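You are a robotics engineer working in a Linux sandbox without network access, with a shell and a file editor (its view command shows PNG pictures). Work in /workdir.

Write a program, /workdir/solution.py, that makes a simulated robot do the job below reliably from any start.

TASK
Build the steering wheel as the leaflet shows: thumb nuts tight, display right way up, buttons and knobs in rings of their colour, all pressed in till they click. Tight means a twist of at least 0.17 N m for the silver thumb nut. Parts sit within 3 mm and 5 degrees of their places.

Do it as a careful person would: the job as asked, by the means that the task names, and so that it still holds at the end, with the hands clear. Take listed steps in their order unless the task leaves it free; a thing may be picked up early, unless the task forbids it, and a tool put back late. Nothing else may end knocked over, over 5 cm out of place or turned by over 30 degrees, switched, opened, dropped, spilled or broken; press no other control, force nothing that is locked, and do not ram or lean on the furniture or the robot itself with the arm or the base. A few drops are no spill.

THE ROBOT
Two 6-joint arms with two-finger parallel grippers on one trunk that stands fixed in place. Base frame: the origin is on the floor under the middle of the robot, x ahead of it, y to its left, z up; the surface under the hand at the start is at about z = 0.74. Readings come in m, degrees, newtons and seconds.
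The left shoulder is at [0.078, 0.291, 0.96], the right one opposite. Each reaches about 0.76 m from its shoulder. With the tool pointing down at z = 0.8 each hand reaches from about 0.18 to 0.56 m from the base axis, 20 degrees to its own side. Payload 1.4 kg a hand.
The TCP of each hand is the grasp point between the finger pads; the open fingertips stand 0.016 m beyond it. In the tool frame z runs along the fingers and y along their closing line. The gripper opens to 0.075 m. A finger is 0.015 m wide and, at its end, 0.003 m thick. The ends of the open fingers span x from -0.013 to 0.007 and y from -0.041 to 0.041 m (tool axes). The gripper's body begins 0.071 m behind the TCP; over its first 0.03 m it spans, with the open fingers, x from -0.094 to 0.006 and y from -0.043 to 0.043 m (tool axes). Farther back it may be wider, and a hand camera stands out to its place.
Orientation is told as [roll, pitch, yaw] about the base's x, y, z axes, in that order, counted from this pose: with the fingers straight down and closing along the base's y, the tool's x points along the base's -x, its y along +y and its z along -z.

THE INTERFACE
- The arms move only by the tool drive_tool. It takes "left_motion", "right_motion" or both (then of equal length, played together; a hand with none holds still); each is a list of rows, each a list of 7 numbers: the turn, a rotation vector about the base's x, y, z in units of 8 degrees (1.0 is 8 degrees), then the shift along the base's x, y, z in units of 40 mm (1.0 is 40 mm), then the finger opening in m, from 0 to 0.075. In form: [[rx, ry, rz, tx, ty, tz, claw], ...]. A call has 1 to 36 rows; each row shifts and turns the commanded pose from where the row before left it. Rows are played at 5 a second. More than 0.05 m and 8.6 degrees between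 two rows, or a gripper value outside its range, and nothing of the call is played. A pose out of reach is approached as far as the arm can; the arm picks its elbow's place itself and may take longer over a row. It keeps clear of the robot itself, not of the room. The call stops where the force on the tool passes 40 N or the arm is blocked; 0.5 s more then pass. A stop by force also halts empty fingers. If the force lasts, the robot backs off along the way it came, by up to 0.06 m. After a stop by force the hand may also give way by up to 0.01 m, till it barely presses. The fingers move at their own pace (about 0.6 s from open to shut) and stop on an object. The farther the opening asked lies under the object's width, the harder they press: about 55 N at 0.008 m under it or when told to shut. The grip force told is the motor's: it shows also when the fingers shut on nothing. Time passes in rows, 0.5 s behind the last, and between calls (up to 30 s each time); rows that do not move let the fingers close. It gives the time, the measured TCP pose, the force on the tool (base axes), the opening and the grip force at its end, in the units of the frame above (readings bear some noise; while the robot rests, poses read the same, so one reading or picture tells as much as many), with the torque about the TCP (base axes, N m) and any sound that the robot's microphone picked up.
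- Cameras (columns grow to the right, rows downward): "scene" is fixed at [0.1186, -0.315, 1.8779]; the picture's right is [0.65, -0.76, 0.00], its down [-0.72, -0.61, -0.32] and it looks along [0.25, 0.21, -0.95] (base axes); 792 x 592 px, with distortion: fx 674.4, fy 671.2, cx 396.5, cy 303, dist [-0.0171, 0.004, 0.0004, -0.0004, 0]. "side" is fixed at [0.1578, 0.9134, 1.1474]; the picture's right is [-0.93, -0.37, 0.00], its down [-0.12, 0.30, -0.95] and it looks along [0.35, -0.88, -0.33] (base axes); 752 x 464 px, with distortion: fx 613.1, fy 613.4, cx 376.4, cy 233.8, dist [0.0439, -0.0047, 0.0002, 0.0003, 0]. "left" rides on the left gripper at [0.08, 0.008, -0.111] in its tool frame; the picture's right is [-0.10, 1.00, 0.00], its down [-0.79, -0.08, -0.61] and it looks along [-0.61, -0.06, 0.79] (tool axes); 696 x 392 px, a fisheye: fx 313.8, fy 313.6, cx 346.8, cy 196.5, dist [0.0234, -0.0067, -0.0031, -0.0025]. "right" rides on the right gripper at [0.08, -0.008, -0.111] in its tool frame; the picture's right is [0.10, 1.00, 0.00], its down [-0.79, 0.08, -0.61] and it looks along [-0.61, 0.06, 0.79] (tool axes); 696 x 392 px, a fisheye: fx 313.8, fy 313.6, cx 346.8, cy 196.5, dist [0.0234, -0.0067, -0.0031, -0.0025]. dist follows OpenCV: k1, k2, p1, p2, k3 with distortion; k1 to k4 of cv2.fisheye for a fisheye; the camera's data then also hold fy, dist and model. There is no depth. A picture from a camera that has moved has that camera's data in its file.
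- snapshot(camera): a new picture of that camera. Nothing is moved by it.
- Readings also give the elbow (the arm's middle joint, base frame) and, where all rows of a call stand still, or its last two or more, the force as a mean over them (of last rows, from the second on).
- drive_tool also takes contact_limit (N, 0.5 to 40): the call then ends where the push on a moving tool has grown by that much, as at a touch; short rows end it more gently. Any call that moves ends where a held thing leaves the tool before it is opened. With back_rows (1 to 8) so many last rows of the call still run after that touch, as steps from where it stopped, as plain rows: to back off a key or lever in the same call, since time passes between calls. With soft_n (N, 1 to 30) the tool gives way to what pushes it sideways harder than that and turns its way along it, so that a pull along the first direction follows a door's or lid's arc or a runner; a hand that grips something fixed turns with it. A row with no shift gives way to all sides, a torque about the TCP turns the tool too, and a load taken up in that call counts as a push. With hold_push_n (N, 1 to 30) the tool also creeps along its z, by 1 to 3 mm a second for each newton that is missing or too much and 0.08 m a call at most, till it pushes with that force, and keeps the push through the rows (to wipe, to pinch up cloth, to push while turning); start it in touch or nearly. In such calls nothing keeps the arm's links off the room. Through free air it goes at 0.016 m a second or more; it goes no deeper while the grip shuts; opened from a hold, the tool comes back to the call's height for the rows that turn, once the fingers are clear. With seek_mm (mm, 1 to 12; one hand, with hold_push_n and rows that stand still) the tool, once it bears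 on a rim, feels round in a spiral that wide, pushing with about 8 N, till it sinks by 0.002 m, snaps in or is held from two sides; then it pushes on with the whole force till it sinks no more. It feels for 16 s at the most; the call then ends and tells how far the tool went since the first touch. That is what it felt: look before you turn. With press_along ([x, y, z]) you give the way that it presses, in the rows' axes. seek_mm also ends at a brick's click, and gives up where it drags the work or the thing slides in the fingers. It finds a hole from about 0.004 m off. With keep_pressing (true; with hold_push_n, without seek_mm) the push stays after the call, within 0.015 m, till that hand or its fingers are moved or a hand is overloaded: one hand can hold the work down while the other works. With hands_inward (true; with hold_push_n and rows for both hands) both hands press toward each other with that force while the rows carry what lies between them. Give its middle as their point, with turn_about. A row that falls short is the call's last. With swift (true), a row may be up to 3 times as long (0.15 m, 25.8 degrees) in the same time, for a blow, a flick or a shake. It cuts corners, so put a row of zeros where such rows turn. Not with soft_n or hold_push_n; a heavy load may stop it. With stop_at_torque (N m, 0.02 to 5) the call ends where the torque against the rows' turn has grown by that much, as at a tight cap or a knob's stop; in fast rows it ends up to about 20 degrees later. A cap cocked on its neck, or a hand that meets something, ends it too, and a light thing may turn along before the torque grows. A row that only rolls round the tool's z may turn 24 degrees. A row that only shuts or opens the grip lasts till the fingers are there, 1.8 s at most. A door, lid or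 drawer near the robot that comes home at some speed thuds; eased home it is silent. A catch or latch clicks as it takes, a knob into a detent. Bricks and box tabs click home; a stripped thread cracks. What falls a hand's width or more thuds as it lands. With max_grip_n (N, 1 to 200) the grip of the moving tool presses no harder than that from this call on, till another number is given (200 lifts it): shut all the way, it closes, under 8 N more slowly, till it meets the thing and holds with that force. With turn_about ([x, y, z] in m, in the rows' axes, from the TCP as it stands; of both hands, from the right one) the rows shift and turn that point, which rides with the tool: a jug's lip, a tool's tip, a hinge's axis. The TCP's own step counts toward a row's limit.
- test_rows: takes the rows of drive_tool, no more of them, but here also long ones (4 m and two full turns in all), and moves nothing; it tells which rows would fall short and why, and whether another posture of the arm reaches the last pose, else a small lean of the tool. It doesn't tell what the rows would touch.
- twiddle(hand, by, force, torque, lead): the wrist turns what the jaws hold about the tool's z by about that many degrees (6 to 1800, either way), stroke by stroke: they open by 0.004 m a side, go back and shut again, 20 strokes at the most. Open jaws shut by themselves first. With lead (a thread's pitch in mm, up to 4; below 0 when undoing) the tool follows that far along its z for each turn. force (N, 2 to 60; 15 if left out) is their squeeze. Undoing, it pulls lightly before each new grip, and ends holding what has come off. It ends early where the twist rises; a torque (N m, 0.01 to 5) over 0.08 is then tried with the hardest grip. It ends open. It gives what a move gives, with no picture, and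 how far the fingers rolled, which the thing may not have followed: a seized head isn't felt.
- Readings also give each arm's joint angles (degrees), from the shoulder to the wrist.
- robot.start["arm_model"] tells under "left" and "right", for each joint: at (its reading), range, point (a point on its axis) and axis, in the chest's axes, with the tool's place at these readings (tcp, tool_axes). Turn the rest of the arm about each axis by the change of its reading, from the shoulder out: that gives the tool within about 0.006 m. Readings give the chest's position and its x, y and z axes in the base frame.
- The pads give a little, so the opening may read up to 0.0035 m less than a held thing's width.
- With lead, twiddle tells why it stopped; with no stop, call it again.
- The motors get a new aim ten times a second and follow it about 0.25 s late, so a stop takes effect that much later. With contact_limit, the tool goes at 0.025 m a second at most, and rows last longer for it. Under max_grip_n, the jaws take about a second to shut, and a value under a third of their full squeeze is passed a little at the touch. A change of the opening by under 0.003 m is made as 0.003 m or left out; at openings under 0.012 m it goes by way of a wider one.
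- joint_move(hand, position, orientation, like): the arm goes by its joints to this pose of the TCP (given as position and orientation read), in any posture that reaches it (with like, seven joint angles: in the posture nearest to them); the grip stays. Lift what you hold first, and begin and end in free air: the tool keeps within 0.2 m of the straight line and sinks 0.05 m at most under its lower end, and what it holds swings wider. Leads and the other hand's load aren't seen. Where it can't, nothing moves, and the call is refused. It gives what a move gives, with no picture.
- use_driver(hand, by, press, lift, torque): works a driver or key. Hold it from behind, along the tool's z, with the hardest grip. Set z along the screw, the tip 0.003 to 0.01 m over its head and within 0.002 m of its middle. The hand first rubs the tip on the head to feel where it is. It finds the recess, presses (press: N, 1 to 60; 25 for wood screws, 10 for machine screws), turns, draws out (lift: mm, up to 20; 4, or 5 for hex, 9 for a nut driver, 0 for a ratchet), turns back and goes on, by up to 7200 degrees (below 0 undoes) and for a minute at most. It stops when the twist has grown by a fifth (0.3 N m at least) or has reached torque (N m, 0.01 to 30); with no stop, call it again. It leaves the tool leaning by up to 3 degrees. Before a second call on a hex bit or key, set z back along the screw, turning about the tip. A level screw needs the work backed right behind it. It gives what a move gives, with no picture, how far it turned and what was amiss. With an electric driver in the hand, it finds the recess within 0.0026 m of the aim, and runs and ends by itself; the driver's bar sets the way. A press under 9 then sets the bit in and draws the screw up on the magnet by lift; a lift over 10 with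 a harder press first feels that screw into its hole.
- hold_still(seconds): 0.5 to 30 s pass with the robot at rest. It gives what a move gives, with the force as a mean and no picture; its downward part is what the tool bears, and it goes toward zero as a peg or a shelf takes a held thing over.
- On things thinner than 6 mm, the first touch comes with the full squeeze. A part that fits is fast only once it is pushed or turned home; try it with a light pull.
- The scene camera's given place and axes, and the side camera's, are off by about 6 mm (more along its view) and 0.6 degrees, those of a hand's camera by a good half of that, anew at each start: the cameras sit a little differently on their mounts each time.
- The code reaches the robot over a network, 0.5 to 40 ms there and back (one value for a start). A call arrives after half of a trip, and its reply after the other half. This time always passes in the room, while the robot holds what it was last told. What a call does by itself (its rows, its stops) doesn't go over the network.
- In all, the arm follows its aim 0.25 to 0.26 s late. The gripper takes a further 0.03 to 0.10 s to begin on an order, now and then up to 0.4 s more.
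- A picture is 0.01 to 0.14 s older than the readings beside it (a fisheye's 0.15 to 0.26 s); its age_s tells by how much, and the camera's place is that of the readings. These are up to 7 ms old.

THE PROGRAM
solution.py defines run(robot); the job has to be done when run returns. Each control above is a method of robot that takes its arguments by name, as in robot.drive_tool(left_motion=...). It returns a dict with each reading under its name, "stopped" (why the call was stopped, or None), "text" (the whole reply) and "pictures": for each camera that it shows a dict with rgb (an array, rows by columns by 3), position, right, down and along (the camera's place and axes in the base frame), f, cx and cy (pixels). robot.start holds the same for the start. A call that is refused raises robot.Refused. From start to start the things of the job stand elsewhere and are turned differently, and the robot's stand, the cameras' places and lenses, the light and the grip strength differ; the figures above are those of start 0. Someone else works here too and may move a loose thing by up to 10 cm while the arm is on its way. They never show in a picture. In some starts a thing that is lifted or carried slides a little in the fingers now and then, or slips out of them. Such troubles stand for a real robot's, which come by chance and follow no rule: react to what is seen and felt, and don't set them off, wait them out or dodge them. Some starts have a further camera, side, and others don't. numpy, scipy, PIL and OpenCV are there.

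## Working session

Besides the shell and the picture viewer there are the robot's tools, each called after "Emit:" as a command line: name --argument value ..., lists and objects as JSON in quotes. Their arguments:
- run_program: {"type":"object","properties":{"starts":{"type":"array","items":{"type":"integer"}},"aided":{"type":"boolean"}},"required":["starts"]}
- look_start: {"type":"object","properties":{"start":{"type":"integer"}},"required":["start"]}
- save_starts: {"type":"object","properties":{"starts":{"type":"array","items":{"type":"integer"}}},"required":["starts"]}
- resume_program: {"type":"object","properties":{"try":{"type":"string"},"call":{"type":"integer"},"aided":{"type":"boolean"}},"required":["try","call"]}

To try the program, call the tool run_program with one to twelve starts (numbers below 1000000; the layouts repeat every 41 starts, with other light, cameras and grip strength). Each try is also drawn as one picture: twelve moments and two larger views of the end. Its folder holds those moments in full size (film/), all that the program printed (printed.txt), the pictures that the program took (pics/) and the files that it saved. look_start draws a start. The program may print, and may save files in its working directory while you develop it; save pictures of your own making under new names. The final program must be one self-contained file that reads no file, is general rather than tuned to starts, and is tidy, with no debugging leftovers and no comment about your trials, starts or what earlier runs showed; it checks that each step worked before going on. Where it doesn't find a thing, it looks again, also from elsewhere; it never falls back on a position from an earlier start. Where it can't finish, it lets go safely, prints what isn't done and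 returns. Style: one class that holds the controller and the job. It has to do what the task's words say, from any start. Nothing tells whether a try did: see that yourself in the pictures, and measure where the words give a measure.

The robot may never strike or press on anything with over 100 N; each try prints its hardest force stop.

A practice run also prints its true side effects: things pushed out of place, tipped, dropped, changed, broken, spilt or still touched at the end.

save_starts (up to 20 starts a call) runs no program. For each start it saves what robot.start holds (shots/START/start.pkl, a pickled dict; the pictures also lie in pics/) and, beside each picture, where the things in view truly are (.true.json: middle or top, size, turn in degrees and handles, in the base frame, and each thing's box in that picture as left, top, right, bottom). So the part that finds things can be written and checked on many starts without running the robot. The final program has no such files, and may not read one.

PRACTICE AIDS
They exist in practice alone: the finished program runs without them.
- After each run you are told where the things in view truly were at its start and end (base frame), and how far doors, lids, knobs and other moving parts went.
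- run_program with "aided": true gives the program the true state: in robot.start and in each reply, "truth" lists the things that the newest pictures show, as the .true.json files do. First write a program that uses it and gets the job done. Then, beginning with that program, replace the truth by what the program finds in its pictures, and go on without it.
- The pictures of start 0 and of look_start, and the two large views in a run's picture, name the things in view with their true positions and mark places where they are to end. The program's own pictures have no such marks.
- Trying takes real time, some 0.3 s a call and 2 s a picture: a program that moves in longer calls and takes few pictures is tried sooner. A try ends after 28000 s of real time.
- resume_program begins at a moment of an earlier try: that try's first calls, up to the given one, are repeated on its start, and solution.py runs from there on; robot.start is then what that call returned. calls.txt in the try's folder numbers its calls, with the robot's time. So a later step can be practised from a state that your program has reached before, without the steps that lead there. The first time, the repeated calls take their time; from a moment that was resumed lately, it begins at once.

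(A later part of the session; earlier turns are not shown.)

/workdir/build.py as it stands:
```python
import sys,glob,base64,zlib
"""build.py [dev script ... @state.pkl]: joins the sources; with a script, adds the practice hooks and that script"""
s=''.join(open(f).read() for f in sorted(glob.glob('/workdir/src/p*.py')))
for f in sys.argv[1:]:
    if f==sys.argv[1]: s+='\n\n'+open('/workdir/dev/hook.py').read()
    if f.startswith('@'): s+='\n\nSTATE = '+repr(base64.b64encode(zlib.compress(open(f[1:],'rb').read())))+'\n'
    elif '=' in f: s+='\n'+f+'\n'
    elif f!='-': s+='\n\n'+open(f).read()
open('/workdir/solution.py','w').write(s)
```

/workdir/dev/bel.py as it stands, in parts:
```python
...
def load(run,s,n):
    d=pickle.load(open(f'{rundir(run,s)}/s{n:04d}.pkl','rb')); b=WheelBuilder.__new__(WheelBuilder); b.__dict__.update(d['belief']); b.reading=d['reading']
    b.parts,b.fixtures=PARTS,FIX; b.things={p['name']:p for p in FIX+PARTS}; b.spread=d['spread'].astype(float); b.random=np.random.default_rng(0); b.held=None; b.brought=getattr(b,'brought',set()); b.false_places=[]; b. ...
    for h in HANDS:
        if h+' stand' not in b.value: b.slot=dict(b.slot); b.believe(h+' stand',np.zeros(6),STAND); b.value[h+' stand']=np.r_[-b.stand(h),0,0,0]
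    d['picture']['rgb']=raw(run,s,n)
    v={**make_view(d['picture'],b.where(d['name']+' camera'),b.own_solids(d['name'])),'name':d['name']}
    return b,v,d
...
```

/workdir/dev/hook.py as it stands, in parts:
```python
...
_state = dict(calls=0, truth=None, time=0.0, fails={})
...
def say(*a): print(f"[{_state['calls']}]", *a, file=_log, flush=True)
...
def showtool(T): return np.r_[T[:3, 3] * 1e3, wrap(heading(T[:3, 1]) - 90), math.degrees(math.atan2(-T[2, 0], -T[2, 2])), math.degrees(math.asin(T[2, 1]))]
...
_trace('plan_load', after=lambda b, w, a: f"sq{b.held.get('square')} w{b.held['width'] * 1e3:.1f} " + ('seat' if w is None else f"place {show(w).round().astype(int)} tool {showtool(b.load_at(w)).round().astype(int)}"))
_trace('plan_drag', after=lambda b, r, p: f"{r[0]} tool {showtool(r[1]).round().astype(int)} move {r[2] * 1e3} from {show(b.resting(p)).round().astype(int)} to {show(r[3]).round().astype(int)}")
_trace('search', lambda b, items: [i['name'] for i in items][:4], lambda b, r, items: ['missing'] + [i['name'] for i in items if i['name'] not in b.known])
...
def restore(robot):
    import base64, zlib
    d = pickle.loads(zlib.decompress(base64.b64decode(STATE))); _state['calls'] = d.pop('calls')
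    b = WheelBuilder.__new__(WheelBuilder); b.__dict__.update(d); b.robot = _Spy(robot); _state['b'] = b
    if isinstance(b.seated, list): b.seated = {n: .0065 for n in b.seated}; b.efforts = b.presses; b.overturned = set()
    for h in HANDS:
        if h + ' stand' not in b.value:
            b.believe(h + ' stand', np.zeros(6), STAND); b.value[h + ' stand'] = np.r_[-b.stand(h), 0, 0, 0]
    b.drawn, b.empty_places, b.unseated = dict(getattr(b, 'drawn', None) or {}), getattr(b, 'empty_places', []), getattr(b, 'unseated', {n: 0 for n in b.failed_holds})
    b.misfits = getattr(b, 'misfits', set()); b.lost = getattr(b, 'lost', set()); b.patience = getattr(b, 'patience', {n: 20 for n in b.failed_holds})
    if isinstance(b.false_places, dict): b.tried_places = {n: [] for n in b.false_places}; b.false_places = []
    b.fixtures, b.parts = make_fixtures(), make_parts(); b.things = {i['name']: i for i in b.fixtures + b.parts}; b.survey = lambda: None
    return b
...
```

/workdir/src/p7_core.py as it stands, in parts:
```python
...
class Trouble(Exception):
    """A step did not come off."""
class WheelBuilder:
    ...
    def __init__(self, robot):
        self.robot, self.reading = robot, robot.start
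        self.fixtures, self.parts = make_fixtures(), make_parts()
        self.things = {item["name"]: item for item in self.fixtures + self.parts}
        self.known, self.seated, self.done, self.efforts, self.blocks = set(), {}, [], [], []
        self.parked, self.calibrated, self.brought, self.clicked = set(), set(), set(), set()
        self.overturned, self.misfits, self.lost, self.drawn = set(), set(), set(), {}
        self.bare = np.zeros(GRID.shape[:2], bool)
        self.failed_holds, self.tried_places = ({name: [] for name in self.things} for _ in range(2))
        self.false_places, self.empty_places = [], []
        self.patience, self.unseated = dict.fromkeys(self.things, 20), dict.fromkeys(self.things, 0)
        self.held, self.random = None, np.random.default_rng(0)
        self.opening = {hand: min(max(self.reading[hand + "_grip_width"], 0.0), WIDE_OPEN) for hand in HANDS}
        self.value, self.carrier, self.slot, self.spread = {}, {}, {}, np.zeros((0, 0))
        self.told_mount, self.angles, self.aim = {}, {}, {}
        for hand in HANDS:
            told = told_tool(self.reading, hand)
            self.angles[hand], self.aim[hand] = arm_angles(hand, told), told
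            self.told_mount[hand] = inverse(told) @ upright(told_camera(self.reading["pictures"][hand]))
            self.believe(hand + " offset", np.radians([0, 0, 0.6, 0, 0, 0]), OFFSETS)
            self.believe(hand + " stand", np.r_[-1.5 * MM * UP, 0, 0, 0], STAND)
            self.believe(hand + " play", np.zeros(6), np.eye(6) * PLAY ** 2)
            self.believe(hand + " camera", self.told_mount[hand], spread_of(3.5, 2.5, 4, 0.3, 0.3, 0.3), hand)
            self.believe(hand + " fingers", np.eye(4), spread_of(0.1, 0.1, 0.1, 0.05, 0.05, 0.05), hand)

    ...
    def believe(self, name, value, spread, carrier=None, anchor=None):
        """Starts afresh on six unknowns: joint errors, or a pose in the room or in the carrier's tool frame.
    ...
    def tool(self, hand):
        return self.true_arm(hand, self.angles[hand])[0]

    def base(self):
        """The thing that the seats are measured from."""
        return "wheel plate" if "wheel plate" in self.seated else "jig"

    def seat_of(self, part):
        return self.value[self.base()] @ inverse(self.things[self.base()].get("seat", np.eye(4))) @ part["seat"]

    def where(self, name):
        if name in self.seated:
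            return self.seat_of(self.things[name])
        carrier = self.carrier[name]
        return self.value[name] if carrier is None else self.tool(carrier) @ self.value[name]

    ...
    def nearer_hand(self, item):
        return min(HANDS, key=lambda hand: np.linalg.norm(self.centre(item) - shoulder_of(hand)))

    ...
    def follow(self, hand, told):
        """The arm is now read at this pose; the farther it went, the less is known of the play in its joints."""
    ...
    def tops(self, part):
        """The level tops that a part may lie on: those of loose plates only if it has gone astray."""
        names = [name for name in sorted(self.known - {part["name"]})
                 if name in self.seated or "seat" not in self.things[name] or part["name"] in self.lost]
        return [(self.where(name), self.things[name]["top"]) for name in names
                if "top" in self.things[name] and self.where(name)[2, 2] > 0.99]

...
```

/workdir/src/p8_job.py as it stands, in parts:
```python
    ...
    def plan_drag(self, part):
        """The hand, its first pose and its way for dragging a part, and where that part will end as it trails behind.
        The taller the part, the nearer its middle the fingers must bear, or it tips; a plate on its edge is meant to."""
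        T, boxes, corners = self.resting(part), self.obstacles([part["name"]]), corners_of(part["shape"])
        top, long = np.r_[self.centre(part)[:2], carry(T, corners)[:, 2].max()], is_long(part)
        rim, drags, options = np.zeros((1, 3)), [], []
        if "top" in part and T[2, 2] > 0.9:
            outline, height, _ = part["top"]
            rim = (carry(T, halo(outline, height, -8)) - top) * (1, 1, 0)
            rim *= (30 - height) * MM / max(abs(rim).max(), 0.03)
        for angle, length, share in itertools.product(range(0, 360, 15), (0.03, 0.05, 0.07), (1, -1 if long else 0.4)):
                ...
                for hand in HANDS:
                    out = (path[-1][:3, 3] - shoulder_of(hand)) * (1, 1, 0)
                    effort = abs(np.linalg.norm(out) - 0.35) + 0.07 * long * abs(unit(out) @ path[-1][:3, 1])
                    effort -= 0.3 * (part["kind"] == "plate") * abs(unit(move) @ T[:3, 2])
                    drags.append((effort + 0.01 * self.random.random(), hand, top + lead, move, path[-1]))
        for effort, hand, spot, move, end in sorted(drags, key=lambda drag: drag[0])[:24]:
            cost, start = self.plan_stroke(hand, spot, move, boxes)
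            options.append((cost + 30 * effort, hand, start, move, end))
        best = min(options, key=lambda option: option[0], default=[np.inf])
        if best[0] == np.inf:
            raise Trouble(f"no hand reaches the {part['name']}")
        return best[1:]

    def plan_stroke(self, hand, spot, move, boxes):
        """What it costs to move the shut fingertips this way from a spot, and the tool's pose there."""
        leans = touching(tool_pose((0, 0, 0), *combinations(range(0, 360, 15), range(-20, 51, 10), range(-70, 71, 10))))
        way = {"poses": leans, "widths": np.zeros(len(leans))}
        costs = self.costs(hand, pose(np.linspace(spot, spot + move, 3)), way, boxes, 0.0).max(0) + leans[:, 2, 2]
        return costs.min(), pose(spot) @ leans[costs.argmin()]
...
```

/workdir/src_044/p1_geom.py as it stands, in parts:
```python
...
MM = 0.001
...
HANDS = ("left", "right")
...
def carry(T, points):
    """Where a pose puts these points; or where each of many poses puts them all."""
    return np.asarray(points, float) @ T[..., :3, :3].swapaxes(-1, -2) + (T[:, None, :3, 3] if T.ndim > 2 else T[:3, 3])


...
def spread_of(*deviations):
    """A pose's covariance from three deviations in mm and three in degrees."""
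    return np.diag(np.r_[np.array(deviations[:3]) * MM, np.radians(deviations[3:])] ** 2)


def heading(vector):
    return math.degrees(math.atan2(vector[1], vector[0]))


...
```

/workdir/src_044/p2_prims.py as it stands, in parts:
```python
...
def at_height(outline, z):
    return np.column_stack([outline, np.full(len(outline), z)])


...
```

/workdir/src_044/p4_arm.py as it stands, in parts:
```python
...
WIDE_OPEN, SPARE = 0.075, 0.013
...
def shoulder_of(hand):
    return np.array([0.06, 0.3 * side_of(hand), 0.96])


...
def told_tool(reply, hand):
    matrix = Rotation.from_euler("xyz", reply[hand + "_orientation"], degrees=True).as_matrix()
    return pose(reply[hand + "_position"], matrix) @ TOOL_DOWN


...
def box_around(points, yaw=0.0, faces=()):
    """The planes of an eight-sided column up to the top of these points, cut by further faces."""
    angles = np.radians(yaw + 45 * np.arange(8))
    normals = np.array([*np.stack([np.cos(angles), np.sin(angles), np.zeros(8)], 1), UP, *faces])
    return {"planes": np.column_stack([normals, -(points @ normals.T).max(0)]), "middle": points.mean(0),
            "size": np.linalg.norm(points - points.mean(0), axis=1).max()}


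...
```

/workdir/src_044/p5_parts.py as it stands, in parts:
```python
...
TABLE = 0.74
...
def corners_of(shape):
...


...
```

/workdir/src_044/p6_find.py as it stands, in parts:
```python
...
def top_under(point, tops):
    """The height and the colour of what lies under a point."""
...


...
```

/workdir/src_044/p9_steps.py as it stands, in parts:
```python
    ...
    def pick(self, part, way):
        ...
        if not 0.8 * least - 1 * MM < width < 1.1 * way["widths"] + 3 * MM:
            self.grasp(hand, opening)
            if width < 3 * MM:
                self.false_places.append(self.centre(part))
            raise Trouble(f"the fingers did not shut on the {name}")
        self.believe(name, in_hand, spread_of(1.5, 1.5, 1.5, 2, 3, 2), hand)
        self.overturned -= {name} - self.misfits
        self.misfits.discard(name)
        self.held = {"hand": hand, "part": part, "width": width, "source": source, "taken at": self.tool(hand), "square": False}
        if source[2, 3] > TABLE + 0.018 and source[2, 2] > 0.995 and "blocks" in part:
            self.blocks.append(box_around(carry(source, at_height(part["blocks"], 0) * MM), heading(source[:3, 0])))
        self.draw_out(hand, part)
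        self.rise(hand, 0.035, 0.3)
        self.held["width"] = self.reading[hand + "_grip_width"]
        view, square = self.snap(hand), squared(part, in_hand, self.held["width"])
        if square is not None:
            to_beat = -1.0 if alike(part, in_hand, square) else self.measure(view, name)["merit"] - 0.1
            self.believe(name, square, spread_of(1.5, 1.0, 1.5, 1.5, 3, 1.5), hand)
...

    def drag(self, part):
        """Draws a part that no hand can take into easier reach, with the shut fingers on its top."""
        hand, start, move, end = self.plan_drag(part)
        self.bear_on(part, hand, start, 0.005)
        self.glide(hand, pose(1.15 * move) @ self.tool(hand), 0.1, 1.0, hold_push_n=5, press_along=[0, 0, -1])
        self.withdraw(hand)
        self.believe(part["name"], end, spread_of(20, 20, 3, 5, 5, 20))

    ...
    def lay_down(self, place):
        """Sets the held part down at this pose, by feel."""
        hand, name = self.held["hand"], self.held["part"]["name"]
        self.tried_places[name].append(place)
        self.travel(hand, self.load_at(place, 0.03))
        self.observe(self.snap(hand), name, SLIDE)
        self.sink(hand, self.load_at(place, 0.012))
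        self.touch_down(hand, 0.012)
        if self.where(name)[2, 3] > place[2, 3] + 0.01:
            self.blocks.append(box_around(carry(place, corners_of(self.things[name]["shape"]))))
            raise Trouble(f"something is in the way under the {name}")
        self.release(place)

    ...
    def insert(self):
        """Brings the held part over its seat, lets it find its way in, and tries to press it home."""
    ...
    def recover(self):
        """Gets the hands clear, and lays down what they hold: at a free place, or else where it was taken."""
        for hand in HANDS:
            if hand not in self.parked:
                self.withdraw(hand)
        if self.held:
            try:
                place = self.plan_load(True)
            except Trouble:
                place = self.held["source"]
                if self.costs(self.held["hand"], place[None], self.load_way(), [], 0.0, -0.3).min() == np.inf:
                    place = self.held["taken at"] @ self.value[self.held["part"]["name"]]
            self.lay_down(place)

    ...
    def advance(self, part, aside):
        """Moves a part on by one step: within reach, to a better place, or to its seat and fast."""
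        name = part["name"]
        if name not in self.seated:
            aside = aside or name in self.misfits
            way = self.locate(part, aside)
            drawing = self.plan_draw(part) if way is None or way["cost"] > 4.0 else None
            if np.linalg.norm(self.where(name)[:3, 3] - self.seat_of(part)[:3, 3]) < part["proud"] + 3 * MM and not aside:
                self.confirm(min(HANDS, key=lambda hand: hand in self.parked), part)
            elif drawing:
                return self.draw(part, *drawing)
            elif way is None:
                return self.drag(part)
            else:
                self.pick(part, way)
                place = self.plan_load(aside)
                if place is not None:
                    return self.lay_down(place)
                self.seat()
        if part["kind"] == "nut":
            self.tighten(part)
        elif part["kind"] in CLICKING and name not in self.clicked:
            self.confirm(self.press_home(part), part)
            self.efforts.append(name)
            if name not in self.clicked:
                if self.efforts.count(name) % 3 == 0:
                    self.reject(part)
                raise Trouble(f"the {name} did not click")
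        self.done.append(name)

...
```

View /workdir/v/a.png

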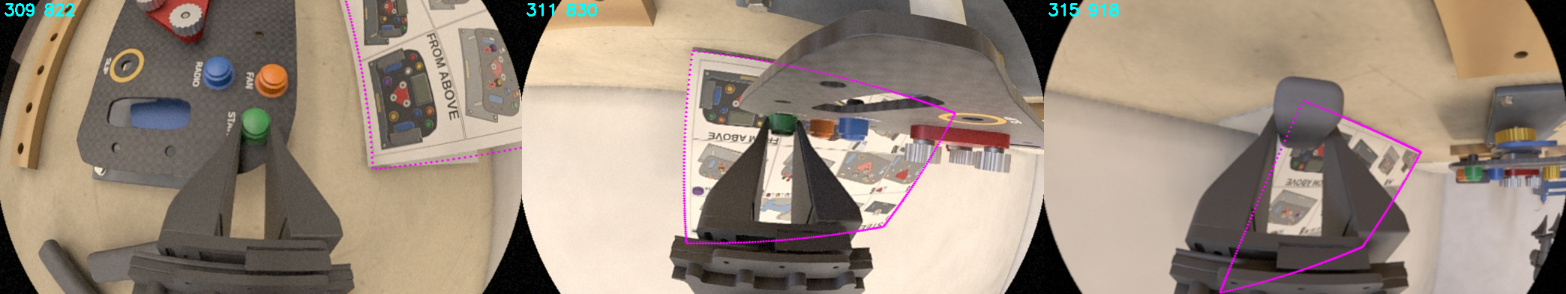

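```bash
cd /workdir; python - <<'E'
import sys; sys.path.insert(0,'dev'); from ed import *
sub(P9,'''        """Sets the held part down at this pose, by feel."""
''','''        """Sets the held part down at this pose, by feel. One that touches too early a second time hangs lower than it was seen."""
''')
sub(P9,'''        if self.where(name)[2, 3] > place[2, 3] + 0.01:
            self.blocks.append(box_around(carry(place, corners_of(self.things[name]["shape"]))))
''','''        if self.where(name)[2, 3] > place[2, 3] + 0.01 and not self.held["baulked"]:
            self.blocks.append(box_around(carry(place, corners_of(self.things[name]["shape"]))))
            self.held.update(baulked=True, refuge=place)
''')
sub(P9,'''        self.held = {"hand": hand, "part": part, "width": width, "source": source, "taken at": self.tool(hand), "square": False}
''','''        self.held = {"hand": hand, "part": part, "width": width, "square": False,
                     "taken at": self.tool(hand), "refuge": source, "baulked": False}
''')
sub(P9,'''                place = self.held["source"]
''','''                place = self.held["refuge"]
''')
sub(P9,'''at a free place, or else where it was taken."""''','''at a free place, or else where it last touched down."""''')
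E
grep -n '"source"' src/*.py; grep -n "blocks" src/p[789]*.py
python - <<'E'
import glob,os
fs=sorted((int(os.path.basename(f).split('_')[0]),f) for f in glob.glob('/workdir/runs/044_start335/pics/*.png')); fs=[f for f in fs if f[0]>0]
c=[l.split() for l in open('/workdir/runs/044_start335/calls.txt') if 'snapshot' in l]
print(len(fs),len(c))
for (n,f),l in zip(fs,c):
    if 1070<n<1165: print(n,os.path.basename(f),l[:2])
E
cd dev; python replay.py 044 335
```

```text
src/p7_core.py:54:        self.known, self.seated, self.done, self.efforts, self.blocks = set(), {}, [], [], []
src/p8_job.py:56:        boxes = list(self.blocks)
src/p9_steps.py:50:        boxes = self.obstacles(self.known - set(higher))[len(self.blocks):] + ROBOT_BOXES
src/p9_steps.py:81:        if source[2, 3] > TABLE + 0.018 and source[2, 2] > 0.995 and "blocks" in part:
src/p9_steps.py:82:            self.blocks.append(box_around(carry(source, at_height(part["blocks"], 0) * MM), heading(source[:3, 0])))
src/p9_steps.py:151:            self.blocks.append(box_around(carry(place, corners_of(self.things[name]["shape"]))))
src/p9_steps.py:481:                if part["name"] not in self.known or "blocks" in part or not self.is_hemmed_in(part):
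365 365
1071 1071_left.png ['1008', '2043.7']
1080 1080_left.png ['1017', '2054.1']
1084 1084_right.png ['1021', '2067.5']
1087 1087_right.png ['1024', '2072.4']
1090 1090_right.png ['1027', '2078.8']
1092 1092_right.png ['1029', '2081.7']
1097 1097_right.png ['1034', '2090.9']
1099 1099_right.png ['1036', '2095.2']
1103 1103_right.png ['1040', '2102.1']
1107 1107_right.png ['1043', '2106.2']
1112 1112_right.png ['1048', '2115.3']
1114 1114_right.png ['1050', '2119.5']
1117 1117_right.png ['1053', '2125.8']
1119 1119_right.png ['1055', '2128.7']
1127 1127_right.png ['1063', '2141.2']
1130 1130_right.png ['1066', '2146.1']
1133 1133_right.png ['1069', '2152.0']
1136 1136_right.png ['1072', '2155.4']
1142 1142_right.png ['1078', '2163.1']
1144 1144_right.png ['1080', '2170.1']
1150 1150_right.png ['1086', '2183.4']
1158 1158_right.png ['1094', '2197.0']
1160 1160_right.png ['1096', '2200.3']
1164 1164_right.png ['1100', '2207.4']
335 calls 50 missing set() leaflet [715.9 -75.8 743.  -93.1  60. ] in jig [-19.3 180.    4.1  -3.   60.3]
```

```bash
cd /workdir; python - <<'E'
import sys; sys.path.insert(0,'dev'); from ed import *
sub(P8,'''        best = min(options, key=lambda option: option[0], default=[np.inf])
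        if best[0] == np.inf:
            raise Trouble(f"no hand reaches the {part['name']}")
        return best[1:]
''','''        best = min(options, key=lambda option: option[0], default=[np.inf])
        return best[1:] if best[0] < np.inf else None

    def is_better_dragged(self, part, way):
        """Whether a part lies far off on the bench and is hard to take there, or has escaped the fingers twice for each drag."""
        name, centre = part["name"], self.centre(part)
        far = np.linalg.norm((centre - shoulder_of(self.nearer_hand(part)))[:2]) > 0.58
        escapes = len(self.failed_holds[name]) + 2 * (way["cost"] > 5.0)
        return far and top_under(centre, self.tops(part))[0] == TABLE and escapes >= 2 * (self.dragged.count(name) + 1)
''')
sub(P8,'''        """The hand, its first pose and its way for dragging a part, and where that part will end as it trails behind.
''','''        """The hand, its first pose and its way for dragging a part, and where that part will end as it trails behind; or None.
''')
sub(P9,'''    def drag(self, part):
        """Draws a part that no hand can take into easier reach, with the shut fingers on its top."""
        hand, start, move, end = self.plan_drag(part)
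''','''    def drag(self, part, hand, start, move, end):
        """Draws a part into easier reach, with the shut fingers on its top."""
        self.dragged.append(part["name"])
''')
sub(P9,'''            if np.linalg.norm(self.where(name)[:3, 3] - self.seat_of(part)[:3, 3]) < part["proud"] + 3 * MM and not aside:
''','''            dragging = self.plan_drag(part) if not drawing and (way is None or self.is_better_dragged(part, way)) else None
            if np.linalg.norm(self.where(name)[:3, 3] - self.seat_of(part)[:3, 3]) < part["proud"] + 3 * MM and not aside:
''')
sub(P9,'''            elif way is None:
                return self.drag(part)
''','''            elif dragging:
                return self.drag(part, *dragging)
            elif way is None:
                raise Trouble(f"no hand reaches the {name}")
''')
sub(P7,'''        self.overturned, self.misfits, self.lost, self.drawn = set(), set(), set(), {}
''','''        self.overturned, self.misfits, self.lost, self.drawn, self.dragged = set(), set(), set(), {}, []
''')
sub(HOOK,'''after=lambda b, r, p: f"{r[0]} tool {showtool(r[1])''','''after=lambda b, r, p: r and f"{r[0]} tool {showtool(r[1])''')
sub(HOOK,'''    b.misfits = getattr(b, 'misfits', set());''','''    b.dragged = getattr(b, 'dragged', []); b.misfits = getattr(b, 'misfits', set());''')
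E
grep -n "def top_under" -A10 src/p6_find.py
cat > dev/r335.py <<'E'
def run(robot):
    b = restore(robot); b.reading = robot.start; b.bare = b.bare
    for h in HANDS:
        t = told_tool(robot.start, h); b.follow(h, t); b.aim[h] = t; b.opening[h] = min(robot.start[h + '_grip_width'], WIDE_OPEN)
    b.parked, b.calibrated = set(), set()
    for n in ('paddle bar', 'wheel plate'):
        T = b.where(n); b.blocks.append(box_around(carry(T, at_height(b.things[n]['blocks'], 0) * MM), heading(T[:3, 0])))
    for p in b.parts:
        n = p['name']
        if n in LEFT: continue
        b.believe(n, b.seat_of(p), spread_of(0.5, 0.5, 0.3, 0.15, 0.15, 1), anchor=b.base()); b.seated[n] = 0.; b.done.append(n); b.clicked.add(n); b.known.add(n)
    b.check_over = lambda: None
    try: b.run()
    except Exception: say(traceback.format_exc()); raise
    say('END t%.0f' % _state['time'])
LEFT = ['right grip']
E
python - <<'E'
import pickle
d=pickle.load(open('/tmp/replay/b335.pkl','rb')); d['calls']=0; d['reading']={k:v for k,v in d['reading'].items() if k!='pictures'}; pickle.dump(d,open('/workdir/dev/b335.pkl','wb')); print(d.keys())
E
python build.py dev/r335.py @dev/b335.pkl MAXFAIL=10 MAXCALLS=300
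```

```text
120:def top_under(point, tops):
121-    """The height and the colour of what lies under a point."""
122-    found = [(T[2, 3] + height * MM, colour) for T, (outline, height, colour) in tops
123-             if cv2.pointPolygonTest(outline.astype(np.float32), tuple(carry(inverse(T), point)[:2] / MM), False) >= 0]
124-    return max(found, default=(TABLE, "bench"))
125-
126-
127-def centre_of(sighting):
128-    return carry(sighting["pose"], middle_of(sighting["item"]))
129-
130-
dict_keys(['reading', 'known', 'seated', 'done', 'efforts', 'blocks', 'parked', 'calibrated', 'brought', 'clicked', 'overturned', 'misfits', 'lost', 'drawn', 'bare', 'failed_holds', 'tried_places', 'false_places', 'empty_places', 'patience', 'unseated', 'held', 'random', 'opening', 'value', 'carrier', 'slot', 'spread', 'told_mount', 'angles', 'aim', 'calls'])
```

Emit:
resume_program --try "044_start335" --call 1017 --aided true

```text
start 335: the program ran to its end; ended at 2265 s after 113 calls; force stops 0; side effects: none; picture: runs/046_start335/film.png
truly, at the start (base frame, m): shift paddle bar middle [0.372, 0.211, 0.764], turned -90.0 degrees; wheel spacer middle [0.317, -0.322, 0.747], turned 42.0 degrees; steering wheel plate middle [0.58, 0.234, 0.764], turned -81.0 degrees; clamp plate middle [0.411, -0.363, 0.744], turned -89.0 degrees; silver thumb nut middle [0.412, 0.012, 0.746], turned -80.0 degrees; silver thumb nut middle [0.436, -0.097, 0.746], turned -95.0 degrees; silver thumb nut middle [0.416, -0.19, 0.746], turned 42.0 degrees; red push button middle [0.292, -0.047, 0.749], turned -165.0 degrees; yellow push button middle [0.451, 0.104, 0.749], turned -163.0 degrees; white push button middle [0.284, -0.247, 0.749], turned -101.0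 degrees; green push button middle [0.338, -0.023, 0.758], turned -90.0 degrees; orange push button middle [0.434, -0.27, 0.749], turned -156.0 degrees; blue push button middle [0.41, -0.139, 0.749], turned -74.0 degrees; purple rotary knob middle [0.506, -0.442, 0.755], turned -96.0 degrees; gold rotary knob middle [0.406, -0.473, 0.751], turned -170.0 degrees; dash display middle [0.57, -0.479, 0.756], turned -96.0 degrees
truly, at the end (base frame, m): shift paddle bar middle [0.537, -0.095, 0.782], turned -90.0 degrees; wheel spacer middle [0.529, -0.095, 0.791], turned -90.0 degrees; steering wheel plate middle [0.548, -0.096, 0.8], turned -90.0 degrees; clamp plate middle [0.529, -0.095, 0.806], turned -90.0 degrees; silver thumb nut middle [0.511, -0.095, 0.816], turned -118.0 degrees; silver thumb nut middle [0.547, -0.068, 0.816], turned -66.0 degrees; silver thumb nut middle [0.547, -0.122, 0.816], turned 48.0 degrees; red push button middle [0.599, 0.002, 0.803], turned -176.0 degrees; yellow push button middle [0.609, -0.031, 0.803], turned 175.0 degrees; white push button middle [0.573, -0.034, 0.803], turned 164.0 degrees; green push button middle [0.599, -0.194, 0.803], turned -125.0 degrees; orange push button middle [0.609, -0.161, 0.803], turned -149.0 degrees; blue push button middle [0.573, -0.158, 0.803], turned -166.0 degrees; purple rotary knob middle [0.501, -0.042, 0.805], turned -52.0 degrees; gold rotary knob middle [0.501, -0.15, 0.805], turned -132.0 degrees; dash display middle [0.599, -0.096, 0.806], turned -90.0 degrees
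The steering wheel is built.
```

```bash
cd /workdir; ls runs | tail -3; grep -v "see . .* fingers\|    d " runs/046_start335/log.txt | cut -c1-200 | tail -80
```

```text
044_start339
045_start333
046_start335
[0] ==== right grip  t0
[0]   plan -> right cost 2.64 tool [ 678 -359  764  -42   38    8] rel pitch 39 w38.7 ROUGH -23 8
[3]    see r wheel plate ok 0.84/0.86 n117 [ 4.6 -1.9 -2.2 -0.3 -0.2  0.2] sd [4.5 4.5 4.4 0.5 0.7 1.2] | true [548 -96 800] y-90 t0 bel-true [-0.3  1.2 -0.2] y-90 t0
[5]    see r wheel plate ok 0.88 n177 [ 1.8 -0.2 -0.5 -0.  -0.3  0.2] sd [3.6 3.6 3.7 0.4 0.6 0.6] | true [548 -96 800] y-90 t0 bel-true [-0.2  1.2 -0.2] y-90 t0
[8]    see r wheel plate ok 0.88 n163 [ 0.2 -0.4  0.3 -0.1 -0.  -0.2] sd [2.1 2.1 2.1 0.3 0.4 0.3] | true [548 -96 800] y-90 t0 bel-true [-0.2  1.2 -0.2] y-90 t0
[10]    see r wheel plate ok 0.79/0.80 n159 [ 2.3  1.6  0.6  0.3 -0.4 -0.3] sd [3.6 3.8 4.1 0.4 0.6 0.6] | true [548 -96 800] y-90 t0 bel-true [-0.1  1.2 -0.2] y-90 t0
[12]    see r wheel plate ok 0.80/0.81 n198 [-1.8 -1.1 -1.4 -0.1  0.4 -0.1] sd [3.5 3.9 3.8 0.5 0.6 0.5] | true [548 -96 800] y-90 t0 bel-true [-0.2  1.2 -0.2] y-90 t0
[14]    see r wheel plate ok 0.80/0.80 n182 [ 0.8  1.8  2.4  0.2 -0.3  0.3] sd [1.6 1.7 1.8 0.2 0.3 0.3] | true [548 -96 800] y-90 t0 bel-true [-0.2  1.2 -0.2] y-90 t0
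[17]    see r tray ok 1.00 n117 [ 0.9 -4.  -1.8 -0.8  0.   0.1] sd [4.1 4.  3.6 0.5 0.7 0.6] 
[17]    spot r right grip 0.82 p0.88 e0.94 r2 [ 722 -347  754  -69   90] 
[20]    see r tray ok 0.91 n156 [-0.3 -0.1  1.5  0.  -0.1 -0. ] sd [3.9 3.7 3.5 0.4 0.7 0.6] 
[20]    spot r right grip 1.11 p0.88 e0.93 r2 [ 704 -354  754  111   90] 
[20]   plan -> right cost 5.28 tool [ 701 -346  761   66    0  -40] rel pitch 117 w15.4 ROUGH 33 -33
[20]   plan_draw -> None
[20]   plan_drag -> right tool [ 696 -327  783  -90   10   30] move [-60.6  35.    0. ] from [ 704 -354  754  111   90] to [ 656 -315  754  137   90]
[20]   drag 
[23]    see r right grip ok 0.89 n216 [ 0.1 -1.4 -0.2  0.5  0.5 -0.5] sd [3.3 4.3 4.7 0.4 0.7 0.6] 
[25]    see r right grip ok 0.89 n187 [-0.5  0.   0.8 -0.1  0.3  0.1] sd [1.8 2.1 2.8 0.4 0.4 0.3] 
[31] ==== right grip  t2118
[31]   plan -> right cost 5.18 tool [ 635 -291  764   48   38  -40] rel pitch 128 w25.6 ROUGH 50 -1
[34]    see r tray ok 1.00 n122 [ 0.1 -5.  -2.1 -0.6  0.  -0.1] sd [4.1 3.9 3.7 0.4 0.7 0.6] 
[34]    spot r right grip 0.91 p0.87 e0.76 r1 [ 684 -350  748   91   42] 
[37]    see r tray ok 0.89 n177 [-0.3 -0.2  0.2 -0.1  0.   0. ] sd [3.6 3.6 3.4 0.4 0.7 0.5] 
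[37]    see r right grip ok 0.76/0.76 n220 [-1.3 -1.2  0.4  0.1  0.1 -1.1] sd [0.8 0.9 0.7 0.3 0.3 0.5] 
[37]   plan -> right cost 3.22 tool [ 683 -351  763  -90    0   36] rel pitch 78 w21.4 ROUGH -0 78
[40]    see r right grip ok 0.68/0.68 n223 [ 0.7 -4.1 -2.9  0.1 -0.2 -0.3] sd [3.2 4.2 4.6 0.4 0.7 0.6] 
[42]    see r right grip ok 0.67/0.68 n249 [ 0.8 -1.9 -2.1  0.1 -0.3 -0.3] sd [1.7 2.  2.6 0.4 0.4 0.4] 
[47]    see r right grip ok 0.79/0.82 n207 [-0.6  2.8  0.7 -0.4  2.9 -0.7] sd [1.2 1.5 1.4 2.6 1.5 2.1] 
[47]   plan_load -> sqTrue w19.1 place [ 346 -306  755  180   52] tool [ 348 -306  768    0   -1   41]
[47]   lay_down 
[49]    see r right grip ok 0.79/0.80 n204 [ 0.1  0.3 -0.2 -0.3 -0.1 -0.3] sd [0.4 0.4 0.4 0.6 0.3 0.3] 
[52]   release 
[54] ==== right grip  t2164
[54]   plan -> right cost 2.68 tool [ 344 -303  768    0   16   28] rel pitch 80 w21.0 ROUGH 0 80
[56]    spot r right grip 0.92 p0.88 e0.76 r1 [ 348 -318  748  179   42] 
[58]    see r right grip ok 0.95 n133 [-0.5 -0.4 -2.5 -0.   0.4 -0.1] sd [4.6 3.3 2.4 0.4 0.7 0.7] 
[58]   plan -> right cost 2.68 tool [ 350 -309  763    0    0  -20] rel pitch 22 w29.6 ROUGH 1 22
[61]    see r right grip ok 0.94 n175 [-1.9 -0.  -0.   0.   0.4  0.7] sd [3.5 2.5 1.9 0.5 0.6 0.6] 
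[63]    see r right grip ok 0.93 n194 [-0.6 -0.9 -0.1  0.3 -0.  -0.4] sd [1.9 1.2 1.3 0.4 0.5 0.3] 
[68]    see r right grip ok 0.90 n185 [-0.8  1.   0.7  8.3  0.1  0.8] sd [1.5 1.5 1.5 3.  3.  3. ] 
[68]   plan_load -> sqFalse w30.6 place [ 418 -270  748  180    0] tool [ 418 -272  765    1    0   14]
[68]   lay_down 
[70]    see r right grip ok 0.84/0.90 n193 [-0.1  0.1  0.1  1.   0.1  0.2] sd [0.5 0.4 0.8 1.2 0.5 0.2] 
[74]   release 
[76] ==== right grip  t2204
[76]   plan -> right cost 0.02 tool [ 417 -270  767    0    8    0] rel pitch 8 w28.0 seat
[78]    see r rack ok 1.01 n234 [-4.5 -1.4 -2.4 -0.4  0.4  0.5] sd [4.8 2.9 2.7 0.5 0.7 0.6] 
[78]    see r tray ok 0.93 n175 [ 2.2 -1.2  2.6 -0.1 -0.3  0.1] sd [1.5 1.4 2.  0.2 0.3 0.3] 
[78]    spot r right grip 0.84 p0.89 e0.95 r0 [ 420 -269  748    1    0] 
[80]    see r rack NO -0.00/-0.00 n11 [-2.4  1.  -0.5  0.1  0.3  0.1] sd [4.5 2.8 2.5 0.4 0.7 0.5] 
[80]    see r tray ok 0.99 n130 [-2.4 -1.7 -1.5  0.1  0.3 -0.4] sd [4.3 3.8 4.  0.4 0.7 0.5] 
[80]    see r right grip ok 0.94 n130 [ 0.1 -0.1 -1.1 -0.1 -0.1 -0.2] sd [1.  0.8 1.  0.3 0.3 0.4] 
[80]   plan -> right cost 0.02 tool [ 418 -269  767    0    8    0] rel pitch 8 w28.0 seat
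[83]    see r right grip ok 0.95 n168 [ 0.2 -1.9 -1.5 -0.3  0.2  0.4] sd [3.4 2.5 2.3 0.4 0.6 0.5] 
[85]    see r right grip ok 0.96 n193 [-1.2  0.3  0.   0.1  0.2 -0.3] sd [1.9 1.2 1.5 0.4 0.4 0.3] 
[90]    see r right grip ok 0.99 n139 [ 0.6  0.2  0.4  0.4 -0.2 -0.3] sd [1.5 1.  1.5 1.5 3.  1.5] 
[90]   plan_load -> sqTrue w27.0 seat
[93]    see r right grip ok 0.73/0.77 n141 [ 0.4 -0.3  0.5 -0.6 -1.  -0.5] sd [0.8 0.3 1.  0.9 0.6 0.3] 
[93]    see r wheel plate ok 0.82/0.82 n105 [ 0.2  1.7 -0.2 -0.1 -0.2  0.3] sd [3.5 3.4 3.7 0.4 0.6 0.6] | true [548 -96 800] y-90 t0 bel-true [-0.3  0.7 -0.1] y-90 t0
[93]   look_at_work -> (array([-0.6, -2.5, 49.2]), 'tilt 0.6')
[95]    see r right grip ok 0.75/0.81 n139 [-0.2  0.1 -0.2  0.2  0.8  0.3] sd [0.7 0.3 0.9 0.8 0.6 0.3] 
[95]    see r wheel plate ok 0.83/0.83 n115 [-0.2  0.4 -0.1  0.  -0.   0. ] sd [1.4 1.1 1.6 0.2 0.3 0.2] | true [548 -96 800] y-90 t0 bel-true [-0.3  0.7 -0.1] y-90 t0
[95]   look_at_work -> (array([-2.8, -1.4, 29.4]), 'tilt 1.7')
[97]    see r right grip ok 0.70/0.65 n138 [ 0.   0.2 -0.3  0.2 -0.2  0.1] sd [0.6 0.2 0.8 0.7 0.5 0.3] 
[97]    see r wheel plate ok 0.86 n112 [ 0.1  0.1  0.5 -0.  -0.1  0. ] sd [1.7 1.5 1.8 0.2 0.3 0.2] | true [548 -96 800] y-90 t0 bel-true [-0.3  0.7 -0.1] y-90 t0
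[97]   look_at_work -> (array([-1.3,  0.7, 15.8]), 'tilt 1.1')
[101]    see r right grip ok 0.83/0.81 n137 [ 0.1  0.2 -0.2  0.  -0.2  0.1] sd [0.6 0.2 0.8 0.7 0.5 0.3] 
[101]    see r wheel plate ok 0.86 n118 [ 0.  -0.2 -0.8 -0.1 -0.  -0. ] sd [3.5 3.3 3.7 0.4 0.7 0.5] | true [548 -96 800] y-90 t0 bel-true [-0.3  0.7 -0.1] y-90 t0
[101]   look_at_work -> (array([-0.3,  0.9,  7. ]), 'tilt 0.4')
[101]   height_over_seat -> 7.1
[103]    see r right grip ok 0.67/0.61 n139 [ 0.   0.1 -0.1  0.1  0.1  0.1] sd [0.6 0.2 0.8 0.7 0.5 0.3] 
[103]    see r wheel plate ok 0.86 n124 [ 0.4 -2.1 -0.1 -0.   0.  -0.2] sd [3.6 3.5 3.8 0.4 0.7 0.6] | true [548 -96 800] y-90 t0 bel-true [-0.3  0.7 -0.1] y-90 t0
[103]   look_at_work -> (array([ 1.7,  0.1, -0.2]), 'tilt 0.2')
[103]   height_over_seat -> 0.0
[103]   press 
[109]   release 
[112]    see r wheel plate ok 0.82/0.83 n149 [-0.1 -0.7  1.3 -0.1 -0.1 -0. ] sd [3.1 2.3 3.2 0.3 0.6 0.4] | true [548 -96 800] y-90 t0 bel-true [-0.3  0.7 -0.1] y-90 t0
[112]   seen_at_seat -> (array([ 0.9,  0.1, -0.1,  0.4,  0.1,  0.1]), '')
[113] END t2265
```

View /workdir/runs/046_start335/film.png

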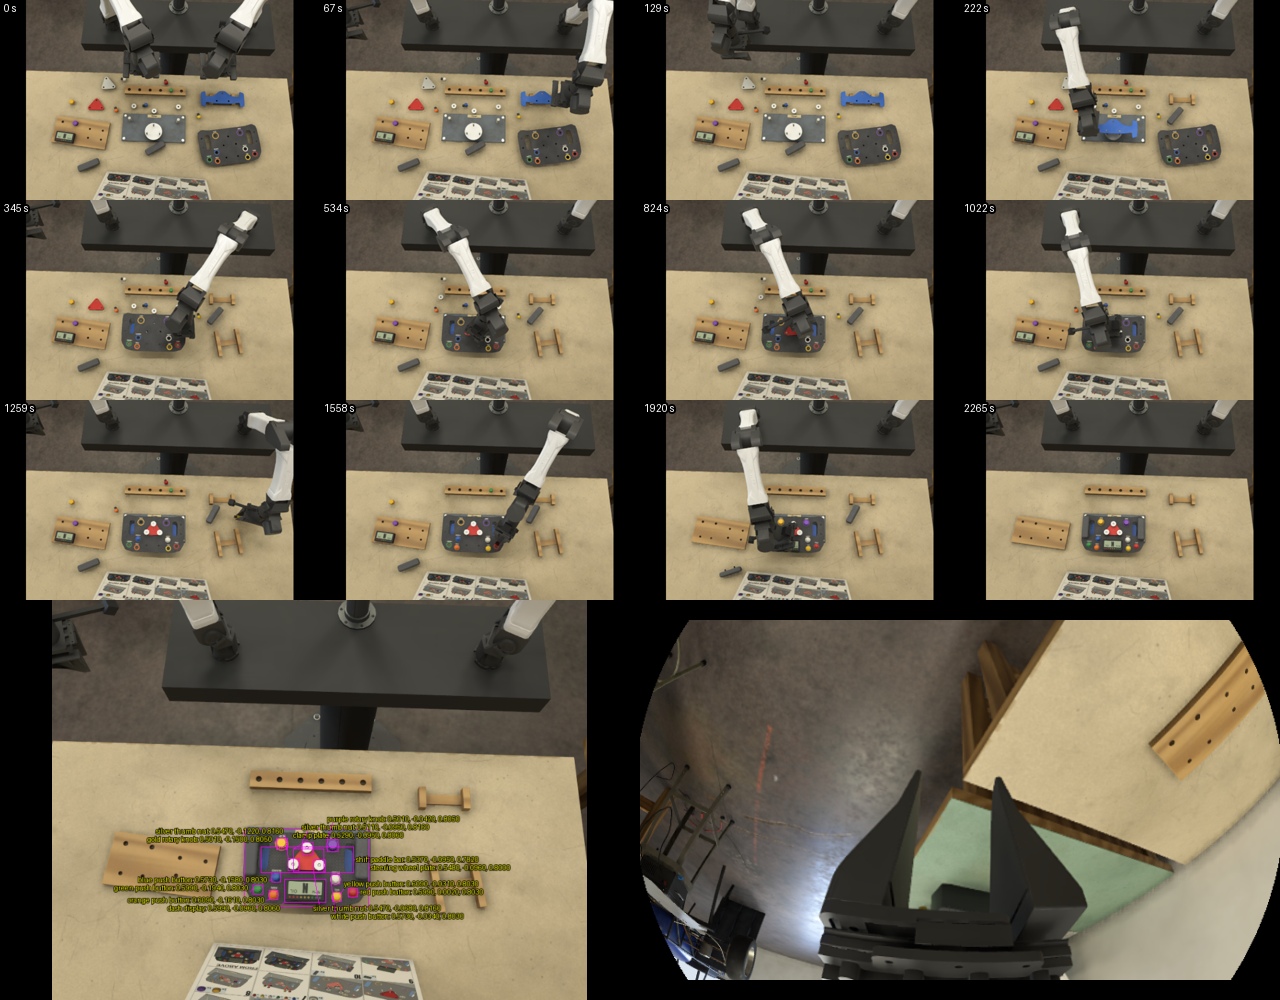

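```bash
cd /workdir; python - <<'E'
import sys; sys.path.insert(0,'dev'); from ed import *
sub(P8,'''        escapes = len(self.failed_holds[name]) + 2 * (way["cost"] > 5.0)
        return far and top_under(centre, self.tops(part))[0] == TABLE and escapes >= 2 * (self.dragged.count(name) + 1)
''','''        on_the_bench = "blocks" not in part and top_under(centre, self.tops(part))[0] == TABLE
        escapes = len(self.failed_holds[name]) + 2 * (way["cost"] > 5.0)
        return far and on_the_bench and escapes >= 2 * (self.dragged.count(name) + 1)
''')
E
diff -r src_044 src; python build.py; awk 'length>140' solution.py | wc -l; python -m pyflakes solution.py 2>&1 | head; cd dev; (python smoke.py 12 & python smoke.py 33 & python smoke.py 38 & wait); grep -c TROUBLE /tmp/smoke/log12.txt /tmp/smoke/log33.txt /tmp/smoke/log38.txt
```

```text
diff -r src_044/p7_core.py src/p7_core.py
56c56
<         self.overturned, self.misfits, self.lost, self.drawn = set(), set(), set(), {}
---
>         self.overturned, self.misfits, self.lost, self.drawn, self.dragged = set(), set(), set(), {}, []
diff -r src_044/p8_job.py src/p8_job.py
286c286
<         """The hand, its first pose and its way for dragging a part, and where that part will end as it trails behind.
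---
>         """The hand, its first pose and its way for dragging a part, and where that part will end as it trails behind; or None.
313,315c313,321
<         if best[0] == np.inf:
<             raise Trouble(f"no hand reaches the {part['name']}")
<         return best[1:]
---
>         return best[1:] if best[0] < np.inf else None
> 
>     def is_better_dragged(self, part, way):
>         """Whether a part lies far off on the bench and is hard to take there, or has escaped the fingers twice for each drag."""
>         name, centre = part["name"], self.centre(part)
>         far = np.linalg.norm((centre - shoulder_of(self.nearer_hand(part)))[:2]) > 0.58
>         on_the_bench = "blocks" not in part and top_under(centre, self.tops(part))[0] == TABLE
>         escapes = len(self.failed_holds[name]) + 2 * (way["cost"] > 5.0)
>         return far and on_the_bench and escapes >= 2 * (self.dragged.count(name) + 1)
diff -r src_044/p9_steps.py src/p9_steps.py
79c79,80
<         self.held = {"hand": hand, "part": part, "width": width, "source": source, "taken at": self.tool(hand), "square": False}
---
>         self.held = {"hand": hand, "part": part, "width": width, "square": False,
>                      "taken at": self.tool(hand), "refuge": source, "baulked": False}
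106,108c107,109
<     def drag(self, part):
<         """Draws a part that no hand can take into easier reach, with the shut fingers on its top."""
<         hand, start, move, end = self.plan_drag(part)
---
>     def drag(self, part, hand, start, move, end):
>         """Draws a part into easier reach, with the shut fingers on its top."""
>         self.dragged.append(part["name"])
142c143
<         """Sets the held part down at this pose, by feel."""
---
>         """Sets the held part down at this pose, by feel. One that touches too early a second time hangs lower than it was seen."""
149c150
<         if self.where(name)[2, 3] > place[2, 3] + 0.01:
---
>         if self.where(name)[2, 3] > place[2, 3] + 0.01 and not self.held["baulked"]:
150a152
>             self.held.update(baulked=True, refuge=place)
379c381
<         """Gets the hands clear, and lays down what they hold: at a free place, or else where it was taken."""
---
>         """Gets the hands clear, and lays down what they hold: at a free place, or else where it last touched down."""
387c389
<                 place = self.held["source"]
---
>                 place = self.held["refuge"]
413a416
>             dragging = self.plan_drag(part) if not drawing and (way is None or self.is_better_dragged(part, way)) else None
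417a421,422
>             elif dragging:
>                 return self.drag(part, *dragging)
419c424
<                 return self.drag(part)
---
>                 raise Trouble(f"no hand reaches the {name}")
0
python3.13: No module named pyflakes
The steering wheel is built.
38 robot time 1380 calls 554 cpu 98
The steering wheel is built.
12 robot time 1252 calls 535 cpu 145
The steering wheel is built.
33 robot time 1216 calls 554 cpu 159
/tmp/smoke/log12.txt:0
/tmp/smoke/log33.txt:0
/tmp/smoke/log38.txt:0
```

```bash
cd /workdir; rm -rf src_047; cp -r src src_047; cp solution.py dev/solution_047.py; grep -c "_state\|pickle" solution.py
```

```text
0
```

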